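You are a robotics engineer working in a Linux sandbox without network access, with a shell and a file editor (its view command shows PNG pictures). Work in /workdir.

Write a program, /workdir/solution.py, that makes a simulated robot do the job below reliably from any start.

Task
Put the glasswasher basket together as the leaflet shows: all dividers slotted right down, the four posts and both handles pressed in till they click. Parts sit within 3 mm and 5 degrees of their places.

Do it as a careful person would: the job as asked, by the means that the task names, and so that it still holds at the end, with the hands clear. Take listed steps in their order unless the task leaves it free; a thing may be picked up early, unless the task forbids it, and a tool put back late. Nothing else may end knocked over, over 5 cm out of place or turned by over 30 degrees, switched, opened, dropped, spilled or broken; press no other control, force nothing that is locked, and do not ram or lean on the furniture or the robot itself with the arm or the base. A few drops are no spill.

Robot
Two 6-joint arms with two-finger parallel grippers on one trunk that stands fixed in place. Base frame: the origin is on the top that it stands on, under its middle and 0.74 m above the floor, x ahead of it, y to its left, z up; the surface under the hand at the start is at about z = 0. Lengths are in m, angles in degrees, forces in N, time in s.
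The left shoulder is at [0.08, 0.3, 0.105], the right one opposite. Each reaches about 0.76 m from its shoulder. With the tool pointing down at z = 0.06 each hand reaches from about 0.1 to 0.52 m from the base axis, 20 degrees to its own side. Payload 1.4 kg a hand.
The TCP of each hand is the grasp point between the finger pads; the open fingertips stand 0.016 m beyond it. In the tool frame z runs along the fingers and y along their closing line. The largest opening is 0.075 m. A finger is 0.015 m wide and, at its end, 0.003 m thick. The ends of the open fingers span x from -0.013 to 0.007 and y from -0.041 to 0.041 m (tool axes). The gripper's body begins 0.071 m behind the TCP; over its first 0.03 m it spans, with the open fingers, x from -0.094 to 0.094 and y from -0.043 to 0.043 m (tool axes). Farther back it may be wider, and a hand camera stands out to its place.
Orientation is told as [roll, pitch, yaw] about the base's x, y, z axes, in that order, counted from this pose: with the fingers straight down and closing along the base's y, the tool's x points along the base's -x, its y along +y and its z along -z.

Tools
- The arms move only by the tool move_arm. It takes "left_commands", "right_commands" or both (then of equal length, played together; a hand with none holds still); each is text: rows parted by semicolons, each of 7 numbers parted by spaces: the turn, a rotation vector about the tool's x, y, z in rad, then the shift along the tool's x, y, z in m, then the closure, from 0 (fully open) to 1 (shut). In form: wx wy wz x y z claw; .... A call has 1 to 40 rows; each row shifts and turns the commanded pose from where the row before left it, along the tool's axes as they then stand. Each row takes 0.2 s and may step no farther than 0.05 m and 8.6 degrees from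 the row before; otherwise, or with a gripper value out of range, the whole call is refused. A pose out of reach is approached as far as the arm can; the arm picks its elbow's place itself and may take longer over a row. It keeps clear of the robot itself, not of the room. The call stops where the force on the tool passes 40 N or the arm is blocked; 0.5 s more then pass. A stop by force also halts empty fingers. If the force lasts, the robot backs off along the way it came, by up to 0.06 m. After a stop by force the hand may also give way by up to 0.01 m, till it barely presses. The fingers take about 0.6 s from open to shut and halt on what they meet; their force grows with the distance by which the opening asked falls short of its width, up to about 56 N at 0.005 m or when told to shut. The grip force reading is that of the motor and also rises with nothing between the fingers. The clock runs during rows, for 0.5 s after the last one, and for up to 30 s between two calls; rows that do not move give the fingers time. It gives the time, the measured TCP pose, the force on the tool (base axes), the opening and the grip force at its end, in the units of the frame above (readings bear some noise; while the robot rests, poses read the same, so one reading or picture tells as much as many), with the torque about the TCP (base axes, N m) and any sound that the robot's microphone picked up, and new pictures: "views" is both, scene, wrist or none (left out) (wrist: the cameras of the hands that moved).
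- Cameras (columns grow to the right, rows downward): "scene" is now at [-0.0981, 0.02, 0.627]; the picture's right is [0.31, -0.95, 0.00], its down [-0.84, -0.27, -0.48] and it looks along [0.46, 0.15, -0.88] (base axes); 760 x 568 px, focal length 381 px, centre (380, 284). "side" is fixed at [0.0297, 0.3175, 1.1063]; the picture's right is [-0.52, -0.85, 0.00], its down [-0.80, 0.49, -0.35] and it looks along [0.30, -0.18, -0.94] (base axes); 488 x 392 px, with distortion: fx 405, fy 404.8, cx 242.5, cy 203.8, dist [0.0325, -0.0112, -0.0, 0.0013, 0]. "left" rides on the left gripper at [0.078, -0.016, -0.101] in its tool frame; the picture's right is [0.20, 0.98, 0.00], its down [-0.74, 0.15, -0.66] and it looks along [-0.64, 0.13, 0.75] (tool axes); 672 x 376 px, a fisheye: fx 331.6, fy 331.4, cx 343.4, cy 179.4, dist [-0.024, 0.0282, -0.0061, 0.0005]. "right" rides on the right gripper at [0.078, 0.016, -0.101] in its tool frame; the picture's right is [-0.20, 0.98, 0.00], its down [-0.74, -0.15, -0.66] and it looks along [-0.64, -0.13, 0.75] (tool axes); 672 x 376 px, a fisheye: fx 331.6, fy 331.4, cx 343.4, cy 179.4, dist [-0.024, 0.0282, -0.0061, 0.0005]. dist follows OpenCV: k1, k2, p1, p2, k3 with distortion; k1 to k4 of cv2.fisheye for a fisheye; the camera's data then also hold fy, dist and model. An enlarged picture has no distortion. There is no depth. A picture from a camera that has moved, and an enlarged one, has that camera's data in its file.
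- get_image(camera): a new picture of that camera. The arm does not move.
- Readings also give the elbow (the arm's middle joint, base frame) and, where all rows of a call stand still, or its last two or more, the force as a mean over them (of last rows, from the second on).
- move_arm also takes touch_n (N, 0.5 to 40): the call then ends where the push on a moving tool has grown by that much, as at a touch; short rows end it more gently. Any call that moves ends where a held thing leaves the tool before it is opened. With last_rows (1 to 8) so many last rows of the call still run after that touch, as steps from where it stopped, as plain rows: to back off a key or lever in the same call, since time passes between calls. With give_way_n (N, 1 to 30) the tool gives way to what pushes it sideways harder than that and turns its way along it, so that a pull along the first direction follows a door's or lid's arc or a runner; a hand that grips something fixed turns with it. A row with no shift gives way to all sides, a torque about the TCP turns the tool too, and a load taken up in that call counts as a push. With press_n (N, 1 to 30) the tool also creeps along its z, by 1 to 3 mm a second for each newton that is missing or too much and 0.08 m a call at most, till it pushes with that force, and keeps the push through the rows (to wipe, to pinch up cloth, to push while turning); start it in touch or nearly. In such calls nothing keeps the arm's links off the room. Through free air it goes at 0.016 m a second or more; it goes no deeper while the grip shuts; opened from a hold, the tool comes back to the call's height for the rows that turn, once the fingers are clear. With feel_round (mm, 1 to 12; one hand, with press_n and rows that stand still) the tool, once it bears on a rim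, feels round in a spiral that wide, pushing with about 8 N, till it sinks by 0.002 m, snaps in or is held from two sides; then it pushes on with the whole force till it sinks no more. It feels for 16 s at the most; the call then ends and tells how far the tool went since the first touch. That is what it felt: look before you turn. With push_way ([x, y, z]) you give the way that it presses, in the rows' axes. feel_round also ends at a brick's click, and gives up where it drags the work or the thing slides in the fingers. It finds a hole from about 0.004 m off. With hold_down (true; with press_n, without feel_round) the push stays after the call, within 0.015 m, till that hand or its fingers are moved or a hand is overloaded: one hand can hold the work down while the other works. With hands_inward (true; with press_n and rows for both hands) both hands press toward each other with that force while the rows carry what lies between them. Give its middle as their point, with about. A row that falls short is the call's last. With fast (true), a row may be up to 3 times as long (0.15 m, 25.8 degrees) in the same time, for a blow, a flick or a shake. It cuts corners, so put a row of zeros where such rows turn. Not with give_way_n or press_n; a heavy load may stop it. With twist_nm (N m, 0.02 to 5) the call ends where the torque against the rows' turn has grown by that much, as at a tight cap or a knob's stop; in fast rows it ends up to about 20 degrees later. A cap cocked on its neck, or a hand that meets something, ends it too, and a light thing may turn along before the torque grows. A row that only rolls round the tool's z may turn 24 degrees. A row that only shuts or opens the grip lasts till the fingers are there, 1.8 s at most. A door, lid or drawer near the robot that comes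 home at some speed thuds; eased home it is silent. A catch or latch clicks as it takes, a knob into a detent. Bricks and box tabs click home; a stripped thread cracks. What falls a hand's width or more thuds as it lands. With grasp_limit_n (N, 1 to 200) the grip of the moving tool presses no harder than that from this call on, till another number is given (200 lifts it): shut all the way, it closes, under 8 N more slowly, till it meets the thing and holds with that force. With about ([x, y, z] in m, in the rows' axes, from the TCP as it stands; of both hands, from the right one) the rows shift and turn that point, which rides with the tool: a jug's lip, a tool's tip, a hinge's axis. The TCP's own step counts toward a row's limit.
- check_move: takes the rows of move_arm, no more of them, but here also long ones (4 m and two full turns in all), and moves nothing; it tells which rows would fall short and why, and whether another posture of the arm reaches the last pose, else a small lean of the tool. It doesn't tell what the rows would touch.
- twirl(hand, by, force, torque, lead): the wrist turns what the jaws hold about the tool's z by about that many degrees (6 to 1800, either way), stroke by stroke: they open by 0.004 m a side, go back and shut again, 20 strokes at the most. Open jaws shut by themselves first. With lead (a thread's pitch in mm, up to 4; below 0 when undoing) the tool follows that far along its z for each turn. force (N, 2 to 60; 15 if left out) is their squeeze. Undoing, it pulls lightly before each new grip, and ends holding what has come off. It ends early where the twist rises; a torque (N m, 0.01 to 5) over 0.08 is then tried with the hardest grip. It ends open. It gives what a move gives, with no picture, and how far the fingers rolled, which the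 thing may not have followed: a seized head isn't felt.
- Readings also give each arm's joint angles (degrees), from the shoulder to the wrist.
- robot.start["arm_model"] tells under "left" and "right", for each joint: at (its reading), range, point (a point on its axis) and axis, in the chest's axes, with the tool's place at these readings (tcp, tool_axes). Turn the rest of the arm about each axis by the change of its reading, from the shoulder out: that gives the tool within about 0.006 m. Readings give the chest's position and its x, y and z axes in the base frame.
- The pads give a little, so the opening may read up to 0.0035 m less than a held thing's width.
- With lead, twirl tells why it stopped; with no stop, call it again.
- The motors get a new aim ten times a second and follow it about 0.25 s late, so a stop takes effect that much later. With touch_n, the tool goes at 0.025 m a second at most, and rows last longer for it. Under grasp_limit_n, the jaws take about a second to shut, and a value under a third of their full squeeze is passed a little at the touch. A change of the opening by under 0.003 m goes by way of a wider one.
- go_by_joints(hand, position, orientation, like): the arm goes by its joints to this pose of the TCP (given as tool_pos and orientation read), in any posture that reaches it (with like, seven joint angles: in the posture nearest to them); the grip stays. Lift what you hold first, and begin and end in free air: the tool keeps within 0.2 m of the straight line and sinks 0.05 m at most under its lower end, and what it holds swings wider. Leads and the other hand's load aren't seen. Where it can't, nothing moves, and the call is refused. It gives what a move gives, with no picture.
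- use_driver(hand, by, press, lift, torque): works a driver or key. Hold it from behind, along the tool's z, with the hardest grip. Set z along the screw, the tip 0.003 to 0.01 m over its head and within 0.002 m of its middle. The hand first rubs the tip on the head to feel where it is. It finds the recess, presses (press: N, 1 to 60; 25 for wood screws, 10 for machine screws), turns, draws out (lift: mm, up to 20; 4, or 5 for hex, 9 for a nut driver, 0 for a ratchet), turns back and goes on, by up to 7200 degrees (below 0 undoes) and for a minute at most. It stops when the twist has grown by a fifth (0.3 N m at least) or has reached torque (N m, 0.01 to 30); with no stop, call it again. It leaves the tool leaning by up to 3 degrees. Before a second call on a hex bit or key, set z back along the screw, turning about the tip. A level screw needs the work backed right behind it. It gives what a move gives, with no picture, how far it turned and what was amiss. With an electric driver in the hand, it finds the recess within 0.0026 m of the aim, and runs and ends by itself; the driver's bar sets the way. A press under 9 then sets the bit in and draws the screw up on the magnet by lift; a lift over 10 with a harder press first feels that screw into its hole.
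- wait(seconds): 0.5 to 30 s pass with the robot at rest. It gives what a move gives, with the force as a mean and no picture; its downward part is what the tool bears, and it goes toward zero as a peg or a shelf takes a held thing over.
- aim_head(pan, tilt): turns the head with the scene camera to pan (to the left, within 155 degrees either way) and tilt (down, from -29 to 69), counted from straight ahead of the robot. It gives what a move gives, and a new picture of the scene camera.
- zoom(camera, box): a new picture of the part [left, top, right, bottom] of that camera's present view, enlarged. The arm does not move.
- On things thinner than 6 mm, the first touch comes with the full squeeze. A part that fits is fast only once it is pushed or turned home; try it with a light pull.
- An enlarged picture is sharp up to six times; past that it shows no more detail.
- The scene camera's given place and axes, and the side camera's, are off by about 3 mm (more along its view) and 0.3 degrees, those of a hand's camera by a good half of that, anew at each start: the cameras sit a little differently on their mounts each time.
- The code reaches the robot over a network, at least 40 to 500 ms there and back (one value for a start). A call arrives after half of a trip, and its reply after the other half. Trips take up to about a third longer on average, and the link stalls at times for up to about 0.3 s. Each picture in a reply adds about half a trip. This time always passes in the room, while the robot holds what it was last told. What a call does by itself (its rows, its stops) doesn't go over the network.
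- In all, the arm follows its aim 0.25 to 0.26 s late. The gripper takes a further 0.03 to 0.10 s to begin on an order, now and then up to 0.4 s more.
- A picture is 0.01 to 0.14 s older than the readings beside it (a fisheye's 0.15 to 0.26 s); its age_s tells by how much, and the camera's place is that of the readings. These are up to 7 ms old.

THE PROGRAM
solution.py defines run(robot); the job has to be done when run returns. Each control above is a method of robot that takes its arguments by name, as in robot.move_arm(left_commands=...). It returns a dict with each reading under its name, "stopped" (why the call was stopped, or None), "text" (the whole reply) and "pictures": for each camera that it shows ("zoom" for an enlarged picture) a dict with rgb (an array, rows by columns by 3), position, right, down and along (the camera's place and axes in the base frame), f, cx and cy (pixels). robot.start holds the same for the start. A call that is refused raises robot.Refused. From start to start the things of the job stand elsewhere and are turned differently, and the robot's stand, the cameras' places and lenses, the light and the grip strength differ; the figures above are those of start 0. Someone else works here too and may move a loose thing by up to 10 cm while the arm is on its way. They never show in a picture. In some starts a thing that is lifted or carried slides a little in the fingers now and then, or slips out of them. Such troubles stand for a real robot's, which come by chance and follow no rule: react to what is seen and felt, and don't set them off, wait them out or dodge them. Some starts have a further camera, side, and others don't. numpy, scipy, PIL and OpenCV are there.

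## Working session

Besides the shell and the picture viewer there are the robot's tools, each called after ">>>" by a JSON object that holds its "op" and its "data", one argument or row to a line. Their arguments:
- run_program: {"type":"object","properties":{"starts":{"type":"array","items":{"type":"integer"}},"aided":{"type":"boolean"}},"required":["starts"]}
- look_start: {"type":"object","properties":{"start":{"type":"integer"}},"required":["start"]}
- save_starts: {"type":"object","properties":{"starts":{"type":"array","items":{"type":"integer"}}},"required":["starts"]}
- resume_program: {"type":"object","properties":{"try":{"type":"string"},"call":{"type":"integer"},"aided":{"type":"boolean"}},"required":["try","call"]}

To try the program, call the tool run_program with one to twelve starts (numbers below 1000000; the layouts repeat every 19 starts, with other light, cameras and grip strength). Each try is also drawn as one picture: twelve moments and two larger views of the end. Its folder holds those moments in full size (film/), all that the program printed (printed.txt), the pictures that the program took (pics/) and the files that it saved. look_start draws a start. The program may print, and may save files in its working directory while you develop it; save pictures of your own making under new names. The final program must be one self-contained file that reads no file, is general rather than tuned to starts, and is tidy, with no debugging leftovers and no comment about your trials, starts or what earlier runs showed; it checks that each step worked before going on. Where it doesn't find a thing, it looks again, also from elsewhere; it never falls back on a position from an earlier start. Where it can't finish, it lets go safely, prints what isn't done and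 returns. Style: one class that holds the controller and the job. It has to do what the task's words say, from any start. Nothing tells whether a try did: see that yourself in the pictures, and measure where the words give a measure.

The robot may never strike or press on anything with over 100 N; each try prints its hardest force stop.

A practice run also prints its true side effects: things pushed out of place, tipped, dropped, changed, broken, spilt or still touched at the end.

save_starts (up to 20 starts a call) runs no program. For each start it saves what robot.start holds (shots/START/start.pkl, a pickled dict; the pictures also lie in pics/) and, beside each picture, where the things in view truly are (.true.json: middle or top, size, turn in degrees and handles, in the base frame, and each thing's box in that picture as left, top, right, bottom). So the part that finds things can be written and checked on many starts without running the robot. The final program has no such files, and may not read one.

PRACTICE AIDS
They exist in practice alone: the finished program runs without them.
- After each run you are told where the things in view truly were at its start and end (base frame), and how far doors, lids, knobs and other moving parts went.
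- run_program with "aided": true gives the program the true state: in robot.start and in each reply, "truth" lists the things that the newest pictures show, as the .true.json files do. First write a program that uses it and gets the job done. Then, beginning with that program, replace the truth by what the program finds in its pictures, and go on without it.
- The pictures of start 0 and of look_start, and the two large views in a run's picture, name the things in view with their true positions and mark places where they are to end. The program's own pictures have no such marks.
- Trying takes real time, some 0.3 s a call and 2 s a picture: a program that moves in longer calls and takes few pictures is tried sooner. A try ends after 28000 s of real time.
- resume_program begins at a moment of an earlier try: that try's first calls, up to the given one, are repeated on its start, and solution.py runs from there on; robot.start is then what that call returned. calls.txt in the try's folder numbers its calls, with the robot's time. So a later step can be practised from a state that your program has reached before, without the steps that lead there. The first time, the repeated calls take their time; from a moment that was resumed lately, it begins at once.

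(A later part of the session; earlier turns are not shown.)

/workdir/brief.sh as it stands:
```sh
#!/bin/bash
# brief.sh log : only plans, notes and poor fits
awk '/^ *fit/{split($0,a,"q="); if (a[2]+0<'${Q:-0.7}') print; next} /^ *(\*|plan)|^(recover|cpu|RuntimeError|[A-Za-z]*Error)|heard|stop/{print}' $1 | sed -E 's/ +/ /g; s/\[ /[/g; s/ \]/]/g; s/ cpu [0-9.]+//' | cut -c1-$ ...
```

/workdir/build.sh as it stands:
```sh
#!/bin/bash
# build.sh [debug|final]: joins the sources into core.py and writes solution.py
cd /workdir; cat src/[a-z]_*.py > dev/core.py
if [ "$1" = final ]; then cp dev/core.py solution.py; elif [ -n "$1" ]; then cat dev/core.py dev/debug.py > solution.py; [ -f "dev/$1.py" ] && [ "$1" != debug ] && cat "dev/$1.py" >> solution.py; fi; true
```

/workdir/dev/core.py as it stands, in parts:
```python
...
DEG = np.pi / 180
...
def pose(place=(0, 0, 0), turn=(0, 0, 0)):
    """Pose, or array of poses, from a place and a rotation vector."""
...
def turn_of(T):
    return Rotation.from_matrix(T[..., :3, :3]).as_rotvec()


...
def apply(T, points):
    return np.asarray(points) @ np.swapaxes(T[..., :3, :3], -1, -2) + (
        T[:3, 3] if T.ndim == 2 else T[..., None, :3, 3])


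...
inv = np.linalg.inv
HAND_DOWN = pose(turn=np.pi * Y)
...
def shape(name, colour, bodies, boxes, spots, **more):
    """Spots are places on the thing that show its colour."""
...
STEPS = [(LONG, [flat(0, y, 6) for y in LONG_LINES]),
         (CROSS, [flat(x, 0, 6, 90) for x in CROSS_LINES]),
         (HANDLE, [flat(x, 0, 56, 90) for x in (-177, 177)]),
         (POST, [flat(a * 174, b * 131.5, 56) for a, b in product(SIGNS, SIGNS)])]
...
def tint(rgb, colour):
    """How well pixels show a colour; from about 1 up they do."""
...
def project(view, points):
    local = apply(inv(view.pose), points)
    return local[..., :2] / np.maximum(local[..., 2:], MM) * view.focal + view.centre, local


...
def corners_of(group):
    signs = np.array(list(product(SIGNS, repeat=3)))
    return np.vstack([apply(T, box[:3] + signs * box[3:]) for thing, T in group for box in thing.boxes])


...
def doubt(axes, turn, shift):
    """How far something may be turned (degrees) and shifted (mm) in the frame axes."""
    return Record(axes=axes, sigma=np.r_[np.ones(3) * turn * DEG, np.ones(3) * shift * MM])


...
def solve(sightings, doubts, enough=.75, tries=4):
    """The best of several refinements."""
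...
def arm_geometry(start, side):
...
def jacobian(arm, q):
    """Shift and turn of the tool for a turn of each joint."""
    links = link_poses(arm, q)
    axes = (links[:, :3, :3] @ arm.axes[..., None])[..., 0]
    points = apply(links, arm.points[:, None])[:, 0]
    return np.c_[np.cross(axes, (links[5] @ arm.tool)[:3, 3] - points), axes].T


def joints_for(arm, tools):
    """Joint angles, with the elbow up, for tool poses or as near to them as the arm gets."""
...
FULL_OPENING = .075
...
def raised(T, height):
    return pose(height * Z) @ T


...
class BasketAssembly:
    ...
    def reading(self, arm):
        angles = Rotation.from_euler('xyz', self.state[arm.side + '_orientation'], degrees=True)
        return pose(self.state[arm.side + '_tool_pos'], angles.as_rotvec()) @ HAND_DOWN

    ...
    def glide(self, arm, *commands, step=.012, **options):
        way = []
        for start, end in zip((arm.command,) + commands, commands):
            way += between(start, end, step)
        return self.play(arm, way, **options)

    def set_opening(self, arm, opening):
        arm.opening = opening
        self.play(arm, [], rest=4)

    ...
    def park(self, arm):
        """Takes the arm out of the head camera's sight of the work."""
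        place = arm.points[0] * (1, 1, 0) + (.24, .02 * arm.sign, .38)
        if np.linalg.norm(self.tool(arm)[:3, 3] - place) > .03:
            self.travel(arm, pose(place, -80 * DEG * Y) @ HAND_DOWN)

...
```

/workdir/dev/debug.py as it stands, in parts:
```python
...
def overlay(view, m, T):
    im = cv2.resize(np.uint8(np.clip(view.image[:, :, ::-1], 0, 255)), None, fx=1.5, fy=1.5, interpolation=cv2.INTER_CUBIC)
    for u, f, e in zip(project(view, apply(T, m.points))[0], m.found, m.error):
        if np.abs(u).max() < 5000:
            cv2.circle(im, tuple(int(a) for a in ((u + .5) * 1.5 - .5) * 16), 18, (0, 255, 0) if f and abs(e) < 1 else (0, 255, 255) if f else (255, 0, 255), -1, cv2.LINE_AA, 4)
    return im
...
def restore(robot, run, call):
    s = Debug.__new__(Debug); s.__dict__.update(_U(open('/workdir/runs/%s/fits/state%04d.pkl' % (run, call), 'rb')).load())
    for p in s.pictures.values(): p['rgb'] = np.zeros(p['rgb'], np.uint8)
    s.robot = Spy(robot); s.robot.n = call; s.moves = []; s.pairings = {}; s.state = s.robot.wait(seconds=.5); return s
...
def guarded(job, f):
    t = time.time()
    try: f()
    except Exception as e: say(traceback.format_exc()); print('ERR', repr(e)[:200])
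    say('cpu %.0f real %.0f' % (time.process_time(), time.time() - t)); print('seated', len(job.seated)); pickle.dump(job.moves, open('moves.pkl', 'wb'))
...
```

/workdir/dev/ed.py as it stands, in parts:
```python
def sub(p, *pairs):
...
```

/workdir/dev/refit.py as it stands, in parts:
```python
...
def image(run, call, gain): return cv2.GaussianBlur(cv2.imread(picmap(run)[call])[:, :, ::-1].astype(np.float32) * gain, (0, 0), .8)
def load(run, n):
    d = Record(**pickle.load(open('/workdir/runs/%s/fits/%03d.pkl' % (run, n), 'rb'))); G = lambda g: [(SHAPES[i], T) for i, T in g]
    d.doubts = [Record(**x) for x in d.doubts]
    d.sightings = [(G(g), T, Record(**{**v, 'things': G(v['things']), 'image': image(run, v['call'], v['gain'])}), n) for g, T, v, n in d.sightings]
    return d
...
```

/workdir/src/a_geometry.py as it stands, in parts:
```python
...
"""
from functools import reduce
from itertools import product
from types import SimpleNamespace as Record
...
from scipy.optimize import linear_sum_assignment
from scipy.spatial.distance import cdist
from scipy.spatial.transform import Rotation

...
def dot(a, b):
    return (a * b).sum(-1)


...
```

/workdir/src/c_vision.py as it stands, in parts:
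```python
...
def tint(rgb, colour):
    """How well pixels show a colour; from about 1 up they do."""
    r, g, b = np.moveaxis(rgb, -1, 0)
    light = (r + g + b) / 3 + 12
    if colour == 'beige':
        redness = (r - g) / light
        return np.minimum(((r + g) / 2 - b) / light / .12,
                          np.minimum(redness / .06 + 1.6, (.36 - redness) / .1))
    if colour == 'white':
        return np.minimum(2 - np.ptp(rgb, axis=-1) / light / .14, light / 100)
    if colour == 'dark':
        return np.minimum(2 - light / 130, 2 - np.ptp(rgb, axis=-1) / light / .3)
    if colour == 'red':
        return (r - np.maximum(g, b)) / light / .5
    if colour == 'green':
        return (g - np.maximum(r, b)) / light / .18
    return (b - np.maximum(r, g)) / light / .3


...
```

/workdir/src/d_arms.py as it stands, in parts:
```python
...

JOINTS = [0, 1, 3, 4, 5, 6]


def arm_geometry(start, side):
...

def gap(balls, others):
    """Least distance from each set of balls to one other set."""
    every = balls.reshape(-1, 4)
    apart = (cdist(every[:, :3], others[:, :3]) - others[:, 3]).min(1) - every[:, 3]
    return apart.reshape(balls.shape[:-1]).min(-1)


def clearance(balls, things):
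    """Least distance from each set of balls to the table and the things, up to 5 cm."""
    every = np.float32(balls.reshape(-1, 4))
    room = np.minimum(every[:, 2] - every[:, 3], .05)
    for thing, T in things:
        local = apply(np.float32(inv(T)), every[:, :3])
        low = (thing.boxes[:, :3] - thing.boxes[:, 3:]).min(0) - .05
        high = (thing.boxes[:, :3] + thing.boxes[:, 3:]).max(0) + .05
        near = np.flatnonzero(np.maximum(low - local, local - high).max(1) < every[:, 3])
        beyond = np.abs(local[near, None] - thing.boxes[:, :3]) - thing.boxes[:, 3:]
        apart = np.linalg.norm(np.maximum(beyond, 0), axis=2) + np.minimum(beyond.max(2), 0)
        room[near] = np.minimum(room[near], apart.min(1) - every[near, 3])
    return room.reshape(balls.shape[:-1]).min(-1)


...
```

```bash
cd /workdir; cat > dev/s3.py <<'E'
import sys; sys.path.insert(0,'/workdir/dev')
from refit import *
start=pickle.load(open('/workdir/shots/0/start.pkl','rb'))
arms={s:arm_geometry(start,s) for s in('left','right')}
for run,ns in (('014_start35',(309,311,314,318,322)),('014_start23',(195,198)),('014_start19',(336,337)),('014_start37',(125,128))):
    for n,h,want,st in pickle.load(open('/workdir/runs/%s/moves.pkl'%run,'rb')):
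        if n not in ns: continue
        a=arms[h]; M=pose(st[h+'_tool_pos'],Rotation.from_euler('xyz',st[h+'_orientation'],degrees=True).as_rotvec())@HAND_DOWN
        qc=joints_for(a,want); q=joints_for(a,M); J=jacobian(a,q)
        print(n,'dq',(qc-q)/DEG,'tauF',-J[:3].T@st[h+'_force'],'tauM',-J[3:].T@st[h+'_wrist_torque'], 'Kdq',(qc-q)*[80,80,80,10,10,10])
E
OMP_NUM_THREADS=1 python3 dev/s3.py
```

```text
309 dq [-0.46  0.21  0.74 -1.73 -0.6  -0.24] tauF [-0.18  0.51  0.67  0.18  0.03 -0.01] tauM [ 0.03 -0.13 -0.13 -0.13 -0.   -0.  ] Kdq [-0.64  0.29  1.04 -0.3  -0.11 -0.04]
311 dq [-0.61  0.77  1.58 -2.25 -0.74 -0.29] tauF [-0.37  1.35  2.16  0.78  0.05 -0.04] tauM [ 0.02 -0.4  -0.4  -0.4   0.03  0.06] Kdq [-0.85  1.08  2.2  -0.39 -0.13 -0.05]
314 dq [-0.59  1.01  1.99 -0.71 -1.16 -0.23] tauF [-0.35  1.75  2.52  0.85 -0.03 -0.02] tauM [ 0.09 -0.39 -0.39 -0.39 -0.04  0.05] Kdq [-0.82  1.41  2.78 -0.12 -0.2  -0.04]
318 dq [-0.76  1.85  2.89  0.68 -1.63 -0.31] tauF [-0.19  2.75  3.94  1.46 -0.24  0.01] tauM [ 0.15 -0.6  -0.6  -0.6  -0.09  0.08] Kdq [-1.05  2.59  4.04  0.12 -0.28 -0.05]
322 dq [-0.87  2.53  3.24  3.4  -2.17  0.09] tauF [-0.4   3.39  4.96  2.06 -0.15 -0.04] tauM [ 0.05 -0.73 -0.73 -0.73  0.01  0.14] Kdq [-1.21  3.53  4.53  0.59 -0.38  0.02]
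195 dq [ 0.24 -0.8   1.06 -1.66 -0.24  0.34] tauF [-0.08  0.74  1.54  0.89  0.05 -0.13] tauM [-0.03 -0.13 -0.13 -0.13 -0.    0.06] Kdq [ 0.33 -1.12  1.48 -0.29 -0.04  0.06]
198 dq [ 0.4   1.61  2.41 -3.75 -0.33  0.68] tauF [-0.04  3.96  3.97  0.8   0.03 -0.09] tauM [-0.01 -0.34 -0.34 -0.34  0.01  0.07] Kdq [ 0.56  2.25  3.37 -0.65 -0.06  0.12]
336 dq [-0.08  0.19 -0.21  0.18 -0.69 -0.01] tauF [-0.   -0.12 -0.24 -0.19  0.01  0.02] tauM [ 0.03 -0.   -0.   -0.   -0.06 -0.01] Kdq [-0.12  0.27 -0.3   0.03 -0.12 -0.  ]
337 dq [ 0.07 -1.21 -2.46  1.15  0.75 -0.6 ] tauF [-0.13 -4.81 -4.62 -2.18  0.38  0.15] tauM [-0.02  0.54  0.54  0.54  0.05 -0.17] Kdq [ 0.09 -1.69 -3.44  0.2   0.13 -0.11]
125 dq [-0.75 -0.65  0.84 -1.65 -0.23 -0.93] tauF [-0.36  0.34  0.88  0.39  0.14 -0.07] tauM [ 0.01 -0.06 -0.06 -0.06  0.    0.03] Kdq [-1.05 -0.9   1.18 -0.29 -0.04 -0.16]
128 dq [-0.5   0.45  1.82 -1.91  0.36  0.75] tauF [-0.33  1.41  2.3   0.23 -0.24  0.03] tauM [-0.2  -0.17 -0.17 -0.17  0.19  0.19] Kdq [-0.7   0.62  2.54 -0.33  0.06  0.13]
```

```bash
cd /workdir; grep -h 'enter #' runs/014_start37/log.txt | sed -n 3p; grep -E '^(198|202) ' runs/014_start23/calls.txt; grep -E '^128 ' runs/014_start37/calls.txt
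cat > dev/exp2.py <<'E'
def truth_rel(st, names=('cross divider', 'long divider')):
    things = st['truth']; things = things.get('things', things) if isinstance(things, dict) else things
    b = next((t for t in things if t['name'] == 'glasswasher basket'), None)
    if b is None: return 'no basket'
    B = pose(np.multiply(b['centre'], (1, 1, 0)), b['yaw'] * DEG * Z)
    return [b['centre'], b['yaw']] + [(t['name'][:4], np.round(apply(inv(B), t['centre']) * 1e3, 1).tolist(), t['yaw'], t['tilt'], t['foot_top_z']) for t in things if t['name'] in names and np.abs(apply(inv(B), t['centre'])[:2]).max() < .15]
def run(robot):
    t = robot.start['time_s']
    name, snap, call, side = min((('014_start23', 180, 198, 1), ('014_start23', 180, 202, 1), ('014_start37', 110, 128, 0)),
        key=lambda c: abs(next(m[3]['time_s'] for m in pickle.load(open('/workdir/runs/%s/moves.pkl' % c[0], 'rb')) if m[0] == c[2]) - t))
    s = restore(robot, name, snap); arm = s.arms[side]
    arm.command = next(m[2] for m in pickle.load(open('/workdir/runs/%s/moves.pkl' % name, 'rb')) if m[0] == call)
    def f():
        def show(tag):
            st = s.robot.move_arm(**{arm.side + '_commands': '0 0 0 0 0 0 %f' % np.clip(1 - arm.opening / FULL_OPENING, 0, 1)}, views='both'); print(tag, truth_rel(st), s.reading(arm)[:3, 3] * 1e3, st[arm.side + '_force'])
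        show('stuck')
        s.glide(arm, s.reading(arm)); show('relaxed')
        arm.load = None; s.set_opening(arm, .011); show('loose')
        s.glide(arm, raised(arm.command, .04)); s.park(arm); show('parked')
    guarded(s, f)
E
./build.sh exp2
```

```text
enter #110 left [101.4   0.    6. ]
198 405.4 s move_arm
202 415.7 s move_arm
128 210.4 s move_arm
```

>>> {"op": "resume_program", "data": {
  "try": "014_start23",
  "call": 198,
  "aided": true
}}

```text
start 23: the program ran to its end; ended at 425 s after 9 calls; force stops 0; side effects: none; picture: runs/015_start23/film.png
truly, at the start (base frame, m): glasswasher basket middle [0.299, 0.049, 0.036], turned -91.0 degrees; long divider middle [0.321, 0.374, 0.034], turned -1.0 degrees; long divider middle [0.32, 0.324, 0.034], turned -1.0 degrees; cross divider middle [0.276, -0.214, 0.034], turned -91.0 degrees; cross divider middle [0.275, -0.259, 0.034], turned -91.0 degrees; cross divider middle [0.274, -0.304, 0.034], turned -91.0 degrees; cross divider middle [0.273, -0.349, 0.034], turned -91.0 degrees; stacking post middle [0.459, -0.218, 0.052], turned -91.0 degrees; stacking post middle [0.458, -0.263, 0.052], turned -91.0 degrees; stacking post middle [0.457, -0.308, 0.052], turned -91.0 degrees; stacking post middle [0.456, -0.353, 0.052], turned -91.0 degrees; basket handle middle [0.237, 0.445, 0.039], turned -91.0 degrees; basket handle middle [0.407, 0.443, 0.039], turned -91.0 degrees; basket post pan middle [0.318, -0.282, 0.012], turned -91.0 degrees; basket handle pan middle [0.321, 0.389, 0.012], turned -91.0 degrees; glasswasher basket leaflet middle [0.575, 0.05, 0.133], turned -90.0 degrees
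truly, at the end (base frame, m): glasswasher basket middle [0.299, 0.049, 0.036], turned -91.0 degrees; long divider middle [0.342, 0.049, 0.036], turned -91.0 degrees; long divider middle [0.257, 0.05, 0.036], turned -91.0 degrees; cross divider middle [0.3, 0.151, 0.036], turned -91.0 degrees; cross divider middle [0.275, -0.259, 0.034], turned -91.0 degrees; cross divider middle [0.298, -0.052, 0.036], turned -91.0 degrees; cross divider middle [0.273, -0.349, 0.034], turned -91.0 degrees; stacking post middle [0.459, -0.218, 0.052], turned -91.0 degrees; stacking post middle [0.458, -0.263, 0.052], turned -91.0 degrees; stacking post middle [0.457, -0.308, 0.052], turned -91.0 degrees; stacking post middle [0.456, -0.353, 0.052], turned -91.0 degrees; basket handle middle [0.237, 0.445, 0.039], turned -91.0 degrees; basket handle middle [0.407, 0.443, 0.039], turned -91.0 degrees; basket handle pan middle [0.321, 0.389, 0.012], turned -91.0 degrees; basket post pan middle [0.318, -0.282, 0.012], turned -91.0 degrees
stuck [[0.299, 0.049, 0.036], -91.0, ('long', [-0.8, 43.0, 36.0], -91.0, 0, [0.006, 0.066]), ('long', [-0.3, -41.0, 36.0], -91.0, 0, [0.006, 0.066]), ('cros', [-102.0, -0.8, 36.0], -91.0, 0, [0.006, 0.066]), ('cros', [102.1, -4.2, 77.0], -90.0, 4, [0.046, 0.108])] [289.9 -55.   98.9] [0.6, 0.0, 10.9]
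relaxed [[0.299, 0.049, 0.036], -91.0, ('long', [-0.8, 43.0, 36.0], -91.0, 0, [0.006, 0.066]), ('long', [-0.3, -42.0, 36.0], -91.0, 0, [0.006, 0.066]), ('cros', [-102.0, -0.8, 36.0], -91.0, 0, [0.006, 0.066]), ('cros', [102.1, -3.2, 73.0], -91.0, 3, [0.042, 0.104])] [290.8 -55.4  94.9] [-0.5, -1.0, -2.7]
loose [[0.299, 0.049, 0.036], -91.0, ('long', [-0.8, 43.0, 36.0], -91.0, 0, [0.006, 0.066]), ('long', [-0.3, -42.0, 36.0], -91.0, 0, [0.006, 0.066]), ('cros', [-102.0, -0.8, 36.0], -91.0, 0, [0.006, 0.066]), ('cros', [101.0, 0.8, 36.0], -91.0, 0, [0.006, 0.066])] [290.8 -55.2  95. ] [-0.6, -0.4, -1.7]
parked [[0.299, 0.049, 0.036], -91.0, ('long', [-0.8, 43.0, 36.0], -91.0, 0, [0.006, 0.066]), ('long', [-0.3, -42.0, 36.0], -91.0, 0, [0.006, 0.066]), ('cros', [-102.0, -0.8, 36.0], -91.0, 0, [0.006, 0.066]), ('cros', [101.0, 0.8, 36.0], -91.0, 0, [0.006, 0.066])] [ 298.9 -317.2  379.7] [0.2, 1.3, 2.3]
seated 3
```

```bash
cd /workdir
ls runs | tail -2; grep -c truth_rel solution.py
```

```text
014_start37
015_start23
2
```

>>> {"op": "resume_program", "data": {
  "try": "014_start23",
  "call": 202,
  "aided": true
}}

```text
start 23: the program ran to its end; ended at 435 s after 9 calls; force stops 0; side effects: none; picture: runs/016_start23/film.png
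truly, at the start (base frame, m): glasswasher basket middle [0.299, 0.049, 0.036], turned -91.0 degrees; long divider middle [0.321, 0.374, 0.034], turned -1.0 degrees; long divider middle [0.32, 0.324, 0.034], turned -1.0 degrees; cross divider middle [0.276, -0.214, 0.034], turned -91.0 degrees; cross divider middle [0.275, -0.259, 0.034], turned -91.0 degrees; cross divider middle [0.274, -0.304, 0.034], turned -91.0 degrees; cross divider middle [0.273, -0.349, 0.034], turned -91.0 degrees; stacking post middle [0.459, -0.218, 0.052], turned -91.0 degrees; stacking post middle [0.458, -0.263, 0.052], turned -91.0 degrees; stacking post middle [0.457, -0.308, 0.052], turned -91.0 degrees; stacking post middle [0.456, -0.353, 0.052], turned -91.0 degrees; basket handle middle [0.237, 0.445, 0.039], turned -91.0 degrees; basket handle middle [0.407, 0.443, 0.039], turned -91.0 degrees; basket post pan middle [0.318, -0.282, 0.012], turned -91.0 degrees; basket handle pan middle [0.321, 0.389, 0.012], turned -91.0 degrees; glasswasher basket leaflet middle [0.575, 0.05, 0.133], turned -90.0 degrees
truly, at the end (base frame, m): glasswasher basket middle [0.299, 0.049, 0.036], turned -91.0 degrees; long divider middle [0.342, 0.049, 0.036], turned -91.0 degrees; long divider middle [0.257, 0.05, 0.036], turned -91.0 degrees; cross divider middle [0.3, 0.151, 0.036], turned -91.0 degrees; cross divider middle [0.275, -0.259, 0.034], turned -91.0 degrees; cross divider middle [0.295, -0.052, 0.066], turned -91.0 degrees; cross divider middle [0.273, -0.349, 0.034], turned -91.0 degrees; stacking post middle [0.459, -0.218, 0.052], turned -91.0 degrees; stacking post middle [0.458, -0.263, 0.052], turned -91.0 degrees; stacking post middle [0.457, -0.308, 0.052], turned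 -91.0 degrees; stacking post middle [0.456, -0.353, 0.052], turned -91.0 degrees; basket handle middle [0.237, 0.445, 0.039], turned -91.0 degrees; basket handle middle [0.407, 0.443, 0.039], turned -91.0 degrees; basket handle pan middle [0.321, 0.389, 0.012], turned -91.0 degrees; basket post pan middle [0.318, -0.282, 0.012], turned -91.0 degrees
stuck [[0.299, 0.049, 0.036], -91.0, ('long', [-0.8, 43.0, 36.0], -91.0, 0, [0.006, 0.066]), ('long', [-0.3, -42.0, 36.0], -91.0, 0, [0.006, 0.066]), ('cros', [-102.0, -0.8, 36.0], -91.0, 0, [0.006, 0.066]), ('cros', [102.1, -2.2, 67.0], -91.0, 3, [0.037, 0.098])] [290.6 -54.3  89.2] [-0.3, 0.0, 2.7]
relaxed [[0.299, 0.049, 0.036], -91.0, ('long', [-0.8, 43.0, 36.0], -91.0, 0, [0.006, 0.066]), ('long', [-0.3, -42.0, 36.0], -91.0, 0, [0.006, 0.066]), ('cros', [-102.0, -0.8, 36.0], -91.0, 0, [0.006, 0.066]), ('cros', [102.1, -2.2, 67.0], -91.0, 3, [0.037, 0.098])] [291.3 -54.9  89.2] [0.3, 0.5, 0.3]
loose [[0.299, 0.049, 0.036], -91.0, ('long', [-0.8, 43.0, 36.0], -91.0, 0, [0.006, 0.066]), ('long', [-0.3, -42.0, 36.0], -91.0, 0, [0.006, 0.066]), ('cros', [-102.0, -0.8, 36.0], -91.0, 0, [0.006, 0.066]), ('cros', [101.1, -2.2, 66.0], -91.0, 0, [0.036, 0.096])] [291.3 -55.4  89.1] [-0.6, 0.1, -0.6]
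parked [[0.299, 0.049, 0.036], -91.0, ('long', [-0.8, 43.0, 36.0], -91.0, 0, [0.006, 0.066]), ('long', [-0.3, -42.0, 36.0], -91.0, 0, [0.006, 0.066]), ('cros', [-102.0, -0.8, 36.0], -91.0, 0, [0.006, 0.066]), ('cros', [101.1, -2.2, 66.0], -91.0, 0, [0.036, 0.096])] [ 300.  -316.5  378.1] [0.7, 0.6, 1.1]
seated 3
```

>>> {"op": "resume_program", "data": {
  "try": "014_start37",
  "call": 128,
  "aided": true
}}

```text
start 37: the program ran to its end; ended at 224 s after 9 calls; force stops 0; side effects: none; picture: runs/017_start37/film.png
truly, at the start (base frame, m): glasswasher basket middle [0.317, 0.108, 0.036], turned -84.0 degrees; long divider middle [0.389, 0.446, 0.034], turned 6.0 degrees; long divider middle [0.394, 0.396, 0.034], turned 6.0 degrees; cross divider middle [0.326, -0.179, 0.034], turned -93.0 degrees; cross divider middle [0.324, -0.224, 0.034], turned -93.0 degrees; cross divider middle [0.322, -0.269, 0.034], turned -93.0 degrees; cross divider middle [0.32, -0.313, 0.034], turned -93.0 degrees; stacking post middle [0.509, -0.187, 0.052], turned -93.0 degrees; stacking post middle [0.507, -0.232, 0.052], turned -93.0 degrees; stacking post middle [0.505, -0.277, 0.052], turned -93.0 degrees; stacking post middle [0.503, -0.322, 0.052], turned -93.0 degrees; basket handle middle [0.297, 0.508, 0.039], turned -84.0 degrees; basket handle middle [0.467, 0.524, 0.039], turned -84.0 degrees; basket post pan middle [0.366, -0.248, 0.012], turned -93.0 degrees; basket handle pan middle [0.387, 0.461, 0.012], turned -84.0 degrees; glasswasher basket leaflet middle [0.616, 0.102, 0.133], turned -90.0 degrees
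truly, at the end (base frame, m): glasswasher basket middle [0.317, 0.108, 0.036], turned -84.0 degrees; long divider middle [0.359, 0.112, 0.036], turned -84.0 degrees; long divider middle [0.276, 0.104, 0.036], turned -84.0 degrees; cross divider middle [0.308, 0.204, 0.066], turned -87.0 degrees; cross divider middle [0.324, -0.224, 0.034], turned -93.0 degrees; cross divider middle [0.322, -0.269, 0.034], turned -93.0 degrees; cross divider middle [0.32, -0.313, 0.034], turned -93.0 degrees; stacking post middle [0.509, -0.187, 0.052], turned -93.0 degrees; stacking post middle [0.507, -0.232, 0.052], turned -93.0 degrees; stacking post middle [0.505, -0.277, 0.052], turned -93.0 degrees; stacking post middle [0.503, -0.322, 0.052], turned -93.0 degrees; basket handle middle [0.297, 0.508, 0.039], turned -84.0 degrees; basket handle middle [0.467, 0.524, 0.039], turned -84.0 degrees; basket post pan middle [0.366, -0.248, 0.012], turned -93.0 degrees; basket handle pan middle [0.387, 0.461, 0.012], turned -84.0 degrees
stuck [[0.317, 0.108, 0.036], -84.0, ('long', [-0.6, 42.3, 36.0], -84.0, 0, [0.006, 0.066]), ('long', [-0.4, -42.2, 36.0], -84.0, 0, [0.006, 0.066]), ('cros', [-96.4, 1.1, 66.0], -87.0, 1, [0.034, 0.098])] [247.3 203.4  83.1] [-3.4, 0.2, 8.8]
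relaxed [[0.317, 0.108, 0.036], -84.0, ('long', [0.4, 42.2, 36.0], -84.0, 0, [0.006, 0.066]), ('long', [-0.3, -41.2, 36.0], -84.0, 0, [0.006, 0.066]), ('cros', [-96.4, 1.1, 66.0], -87.0, 1, [0.034, 0.098])] [246.8 202.9  83.6] [-0.8, 1.6, 0.6]
loose [[0.317, 0.108, 0.036], -84.0, ('long', [0.4, 42.2, 36.0], -84.0, 0, [0.006, 0.066]), ('long', [-0.3, -41.2, 36.0], -84.0, 0, [0.006, 0.066]), ('cros', [-96.4, 1.1, 66.0], -87.0, 1, [0.035, 0.096])] [246.8 202.5  83.4] [1.1, 0.5, 0.3]
parked [[0.317, 0.108, 0.036], -84.0, ('long', [0.4, 42.2, 36.0], -84.0, 0, [0.006, 0.066]), ('long', [-0.3, -41.2, 36.0], -84.0, 0, [0.006, 0.066]), ('cros', [-96.4, 1.1, 66.0], -87.0, 1, [0.035, 0.096])] [299.  323.4 376.1] [1.2, -2.0, -2.7]
seated 2
```

```bash
cd /workdir
grep -h -c shove runs/014*/log.txt | tr '\n' ' '; echo; for r in runs/01[34]*; do ./brief.sh $r/log.txt | awk -v r=$r '/RELAY/{f=1; p=$2 $3} f&&/inspect/{print r, p, $0; f=0}'; done | cut -c1-150
cat > dev/s4.py <<'E'
import sys; sys.path.insert(0,'/workdir/dev')
from refit import *
run=sys.argv[1]; grip=None
for n in range(int(sys.argv[2]),int(sys.argv[3])):
    if not os.path.exists('/workdir/runs/%s/fits/%03d.pkl'%(run,n)): continue
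    d=load(run,n)
    if len(d.sightings)!=3: continue
    tool=d.doubts[0].axes; B=d.sightings[2][1]; kind=d.sightings[0][0][0][0]
    first=grip is None or d.doubts[1].sigma[1]>2*DEG
    if grip is None:
        g=inv(d.sightings[0][1])@tool; grip=pose(g[:3,3]*(1,0,1),np.cross(g[:3,1],Y))@pose(turn=turn_of(g))
    guess=tool@inv(grip); S=[(g,guess if i<2 else T,v,s) for i,(g,T,v,s) in enumerate(d.sightings)]
    S[2][2].things=[(kind,guess)]
    t,sh=(3,3) if first else (.7,1)
    r=solve(S,[d.doubts[0],doubt(tool,(.02,t,.02),(sh,1.5,sh))])
    grip=inv(r.pose)@r.moves[0]@tool
    def rel(T):
        L=inv(B)@T; goal=min((p@t for k,ps in STEPS if k is kind for p in ps for t in kind.turns),key=lambda G:np.abs(G-L)[:3,:3].max()+20*np.abs(G-L)[:2,3].max())
        off=inv(goal)@L; return np.round((apply(off,kind.ends)-kind.ends).ravel()*1e3,1), np.round(turn_of(off)[0]/DEG,1)
    print(n,'old %.2f'%d.quality,*rel(d.places[0]),'new %.2f'%r.quality,r.shares,*rel(r.pose))
E
OMP_NUM_THREADS=1 python3 dev/s4.py 014_start23 83 101;  OMP_NUM_THREADS=1 python3 dev/s4.py 014_start37 48 62
```

```text
0 1 0 8 0 0 0 0 0 1 1 8 
runs/014_start19 right(0,76,40)  * align inspect post [[0.3, 0.0, -0.2]] 0.9278
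runs/014_start23 right(0,53,20)  * align inspect cross divider [[-0.0, -1.3, 0.3], [-0.0, -1.5, 0.3]] 0.9947
runs/014_start26 left(32,63,20)  * align inspect handle [[-0.2, -0.1, 0.5], [-0.2, -0.2, 0.6]] 0.9681
runs/014_start29 right(0,53,20)  * align inspect cross divider [[-0.2, 1.0, -0.0], [-0.2, 0.7, 0.2]] 0.6937
runs/014_start29 right(0,76,20)  * align inspect post [[0.4, 0.3, 0.7]] 0.9468
83 old 0.67 [ 0.1 -1.7 91.3  0.1 -4.  91.6] -0.9 new 0.67 [0.67 0.52 0.81] [ 1.1 -1.6 89.5  1.1 -2.5 92.4] -0.4
85 old 0.62 [-0.8 -2.7 74.3 -0.8 -2.3 69.9] -2.6 new 0.65 [0.68 0.45 0.84] [ 0.1 -1.2 72.3  0.1  0.4 71.3] -0.7
87 old 0.60 [ 0.3 -1.  71.   0.3 -1.  71. ] -0.4 new 0.65 [0.61 0.49 0.83] [ 1.6  1.  68.   1.6  1.8 72.3] 2.1
88 old 0.65 [ 3.6 -1.4 69.5  3.6 -0.8 71.8] -0.5 new 0.65 [0.58 0.53 0.83] [ 2.   0.8 67.2  1.9  1.6 70.9] 2.1
90 old 0.63 [ 1.5 -2.1 70.4  1.5 -0.8 71.6] -0.3 new 0.69 [0.77 0.45 0.85] [-0.4 -0.  67.9 -0.4  1.5 70.4] 2.3
92 old 0.65 [ 0.5 -1.2 57.5  0.5 -0.6 57.9] -0.1 new 0.63 [0.68 0.42 0.82] [-1.   1.1 55.2 -1.   1.4 56.2] 2.5
94 old 0.67 [ 0.4 -2.6 41.8  0.4 -1.4 42.8] -0.1 new 0.63 [0.62 0.49 0.77] [-1.  -0.3 39.8 -1.   0.7 40.7] 2.6
96 old 0.73 [ 2.4 -2.4 26.4  2.4 -1.6 31.9] 0.3 new 0.56 [0.23 0.49 0.81] [ 1.2  0.3 24.4  1.2  1.3 30. ] 3.4
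98 old 0.71 [ 2.1 -2.4 26.8  2.1 -1.6 31.8] 0.2 new 0.56 [0.26 0.49 0.8 ] [ 1.3  0.4 24.5  1.2  1.4 30.2] 3.4
100 old 0.73 [ 1.9 -2.5 26.9  1.8 -1.8 31.7] 0.1 new 0.56 [0.26 0.47 0.81] [ 1.5  0.4 24.5  1.4  1.4 30.2] 3.4
49 old 0.74 [-7.8  0.2 92.5 -7.8  0.4 88.2] 0.4 new 0.66 [0.79 0.45 0.79] [-7.7  0.3 92.6 -7.8 -3.5 94.6] 0.5
51 old 0.72 [-2.8  1.3 77.2 -2.8  0.6 77.1] 0.4 new 0.65 [0.77 0.38 0.82] [-2.3  1.5 76.9 -2.4 -3.  81.1] 0.6
53 old 0.67 [ 0.9  0.8 70.6  0.9  6.5 69.4] -0.1 new 0.62 [0.75 0.39 0.77] [ 1.2  1.3 70.5  1.2 -1.7 71.1] 0.2
55 old 0.69 [-0.6 -1.1 71.6 -0.6  0.5 69.8] -0.0 new 0.68 [0.94 0.43 0.77] [-0.3 -0.5 71.5 -0.4 -7.7 69.4] 0.4
57 old 0.68 [ 0.  -0.8 57.6 -0.  -6.  56.8] 0.0 new 0.68 [0.94 0.36 0.81] [ 0.5 -0.4 57.7  0.4 -9.1 56.4] 0.2
59 old 0.77 [ 0.5  0.4 39.1  0.4 -8.5 38.7] 0.5 new 0.77 [0.97 0.51 0.85] [ 0.8  0.3 39.2  0.6 -8.8 38.3] 0.2
61 old 0.79 [ 1.2  0.1 25.4  0.9 -9.1 32.7] -0.5 new 0.80 [0.77 0.7  0.87] [ 3.4 -0.2 25.1  3.2 -8.7 29.8] -1.1
```

```bash
cd /workdir; cat >> dev/s4.py <<'E'
    if len(sys.argv)>4 and n==int(sys.argv[4]):
        ims=[]
        for s,m,T in list(zip(S,r.matches,r.places))[:2]:
            im=overlay(s[2],m,T,2); p=project(s[2],corners_of([(kind,T)]))[0]*2; lo=np.maximum(p.min(0)-30,0).astype(int); hi=(p.max(0)+30).astype(int)
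            im=im[lo[1]:hi[1],lo[0]:hi[0]]; ims.append(cv2.resize(im,None,fx=900/im.shape[0],fy=900/im.shape[0],interpolation=cv2.INTER_AREA))
        cv2.imwrite('/tmp/m.png',np.hstack(ims)); break
E
OMP_NUM_THREADS=1 python3 dev/s4.py 014_start23 83 101 92 >/dev/null; python3 -c "
import cv2; print(cv2.imread('/tmp/m.png').shape)"
```

```text
(900, 841, 3)
```

View /tmp/m.png

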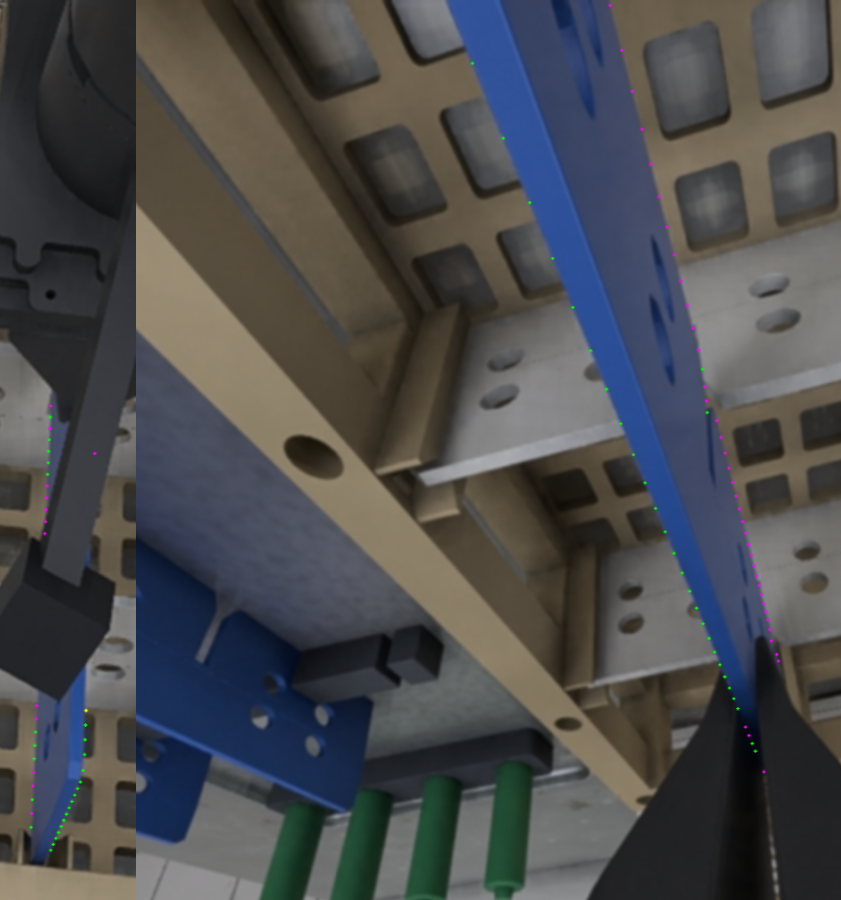

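```bash
cd /workdir; cat > dev/s5.py <<'E'
import sys; sys.path.insert(0,'/workdir/dev')
from refit import *
for run,n in (('014_start23',92),('014_start37',57),('014_start19',60)):
    d=load(run,n); r=solve(d.sightings,d.doubts); m=r.matches[1]; v=d.sightings[1][2]
    px=project(v,apply(r.pose,m.points))[0]
    k=np.flatnonzero((m.points[:,2]<.001))[::7][:4]
    for i in k:
        P=np.float32(px[i]+np.arange(-14,9,2)[:,None]*m.normal[i])[None]
        c=cv2.remap(v.image,P,None,cv2.INTER_LINEAR)[0]
        print(run,m.found[i],np.round(tint(c,'blue'),1),np.int32(c.mean(1)))
print(v.focal,v.image.shape,v.centre)
E
OMP_NUM_THREADS=1 python3 dev/s5.py
```

```text
014_start23 True [1.8 1.8 1.4 1.1 1.3 1.9 2.1 1.7 1.1 1.  1.  0.9] [72 66 75 78 75 66 64 68 80 80 80 79]
014_start23 True [1.  1.  1.  1.  1.  1.3 1.8 1.7 1.1 0.9 0.7 0.3] [ 83  84  85  85  86  79  70  70  85  87  87 104]
014_start23 False [ 1.   1.   1.   1.   1.1  1.6  1.3  1.   0.9  0.8  0.1 -0.7] [80 79 79 79 76 49 65 82 82 81 82 85]
014_start23 True [ 1.   1.   1.   1.   1.   1.   1.2  1.5  1.   0.6  0.1 -0.1] [ 82  83  83  83  84  85  81  70  87  92 125 128]
014_start37 True [ 0.9  1.   1.1  0.9  0.9  0.9  0.9  0.7  0.2 -0.1 -0.   0. ] [107 103  96 111 114 114 113 113 123 121 134 144]
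014_start37 True [ 0.9  1.   0.9  1.1  1.1  0.9  0.8  0.7  0.3 -0.6 -1.  -1. ] [103  93 111 105 105 116 112 107 102  83  83  86]
014_start37 True [ 1.   0.9  0.9  1.1  1.1  1.1  0.9  0.8  0.4 -0.6 -1.  -1. ] [ 98 107 108  94 112 111 107 113 105  88  88  93]
014_start37 False [ 0.9  0.9  0.9  0.9  0.9  0.9  0.6 -0.2 -0.8 -0.6 -0.2 -0. ] [105 106 107 109 110 110 112 129 129 134 167 178]
014_start19 True [ 1.   1.4  1.5  1.1  1.   0.9  0.2 -0.7 -1.2 -1.7 -1.4 -1. ] [115  93  91 115 118 120 126 129  76  31  56 128]
014_start19 True [ 0.9  0.9  1.1  1.3  1.   0.9  0.6 -0.3 -1.1 -1.1 -1.  -1.1] [114 116 115 103 122 117 114  79  55  85 126 125]
014_start19 True [ 1.1  1.   1.   0.9  1.   0.9  0.6 -0.3 -0.8 -0.9 -0.9 -1. ] [109 117 105 119 116 121 129 151 151 136 133 128]
014_start19 True [ 1.1  0.9  0.2 -0.1 -0.2 -0.1 -0.2 -0.2 -0.1 -0.1 -0.1 -0.2] [121 123 153 160 156 156 156 157 158 159 161 161]
324.6 (672, 672, 3) [352.8 410. ]
```

```bash
cd /workdir; cp -r src src_014; cat > /tmp/e1.py <<'E'
import sys; sys.path.insert(0,'dev'); from ed import sub
sub('src/a_geometry.py', "from functools import reduce\n", "from contextlib import suppress\nfrom functools import reduce\n",
    "from scipy.spatial.distance import cdist\n", "")
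sub('src/c_vision.py', "return (b - np.maximum(r, g)) / light / .3", "return (b - np.maximum(r, g)) / light / .2")
sub('src/d_arms.py', ('def gap(balls, others):', 'def clearance('), '''def gap(balls, others):
    """Least distance between sets of balls."""
    a, b = balls[..., :3], others[..., :3]
    squares = dot(a, a)[..., None] + dot(b, b)[..., None, :] - 2 * a @ np.swapaxes(b, -1, -2)
    return (np.sqrt(np.abs(squares)) - balls[..., 3:] - others[..., None, :, 3]).min((-1, -2))


''', "JOINTS = [0, 1, 3, 4, 5, 6]\n", "JOINTS = [0, 1, 3, 4, 5, 6]\nSTIFFNESS = np.array([80, 80, 80, 10, 10, 10])  # N m per radian\n")
E
cat dev/ed.py; python3 /tmp/e1.py; grep -n "def clearance" -B3 -A2 src/d_arms.py; cat dev/t2.py
```

```text
def sub(p, *pairs):
    p='/workdir/'+p; s=open(p).read()
    for a,b in zip(pairs[::2],pairs[1::2]):
        if isinstance(a,tuple):
            i=s.index(a[0]); j=s.index(a[1],i+1) if a[1] else len(s); s=s[:i]+b+s[j:]
        else:
            assert a in s,(p,a); s=s.replace(a,b)
    open(p,'w').write(s)
119-    return (np.sqrt(np.abs(squares)) - balls[..., 3:] - others[..., None, :, 3]).min((-1, -2))
120-
121-
122:def clearance(balls, things):
123-    """Least distance from each set of balls to the table and the things, up to 5 cm."""
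124-    every = np.float32(balls.reshape(-1, 4))
from core import *
import pickle,time,sys,lay
np.set_printoptions(precision=3,suppress=True,linewidth=200)
def setup(s):
    st=pickle.load(open(f'/workdir/shots/{s}/start.pkl','rb'))
    job=BasketAssembly(Record(start=st)); d={t['name']:t for t in lay.things(s)}
    P=lambda n,a:pose([*d[n]['centre'][:2],0],(d[n]['yaw']+a)*DEG*Z)
    job.basket=P('glasswasher basket',0); job.pans[0].pose=P('basket handle pan',90); job.pans[1].pose=P('basket post pan',90)
    job.pictures['scene']=dict(position=np.array([-.088,0,.6345]))
    ahead=unit(np.cross(job.pans[0].pose[:3,3]-job.pans[1].pose[:3,3],Z)); side=np.cross(Z,ahead)
    foot=job.basket[:3,3]+ahead*(((corners_of([(BASKET,job.basket)])-job.basket[:3,3])@ahead).max()+.02)
    job.fixtures.append((Record(boxes=np.array([(.05,0,.14,.05,.21,.14)])),frame(foot,[ahead,side,Z])@pose(turn=18*DEG*Y)))
    job.state=dict(st)
    for arm in job.arms:
        T=pose(arm.points[0] * (1, 1, 0) + (.24, .02 * arm.sign, .38), -80 * DEG * Y) @ HAND_DOWN
        job.state[arm.side+'_tool_pos']=T[:3,3]; job.state[arm.side+'_orientation']=[0,-80,0]; job.state[arm.side+'_joint angles']=np.insert(joints_for(arm,T)/DEG,2,0)
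    return job
def desc(g): return '(%d,%d,%d)'%(round(g[0,3]*1e3),round(g[2,3]*1e3),round(np.degrees(np.arccos(min(1,-g[2,2])))))
if __name__=='__main__':
 for s in map(int,sys.argv[1:]):
    job=setup(s); t=time.time(); print('layout',s)
    for kind,places in STEPS:
        pan=[p for p in job.pans if any(k is kind for k,_ in p.parts)][0]; o=[]; places=list(places)
        while places:
            try:
                idx=[i for i,(k,T) in enumerate(pan.parts) if k is kind]
                p=job.plan(kind,[pan.pose@pan.parts[i][1] for i in idx],places); txt='%s%s %.1f'%(p.arm.side[0],desc(p.grip),p.cost)
                del pan.parts[idx[p.source]]
                if p.goal is not p.place:
                    job.loose=[(kind,job.basket@p.place)]
                    p=job.plan(kind,[job.basket@p.place]+[pan.pose@T for k,T in pan.parts if k is kind],places,0); txt+=' R %s%s %.1f'%(p.arm.side[0],desc(p.grip),p.cost)+' AGAIN'*(p.goal is not p.place)
                    job.loose=[]
                place=p.goal
            except RuntimeError as e: txt='FAIL '+str(e); place=places[0]
            places=[q for q in places if q is not place]
            o.append(txt); job.seated.append((kind,place))
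        print('  ',kind.name,' | '.join(o))
    print('  time %.1f'%(time.time()-t))
```

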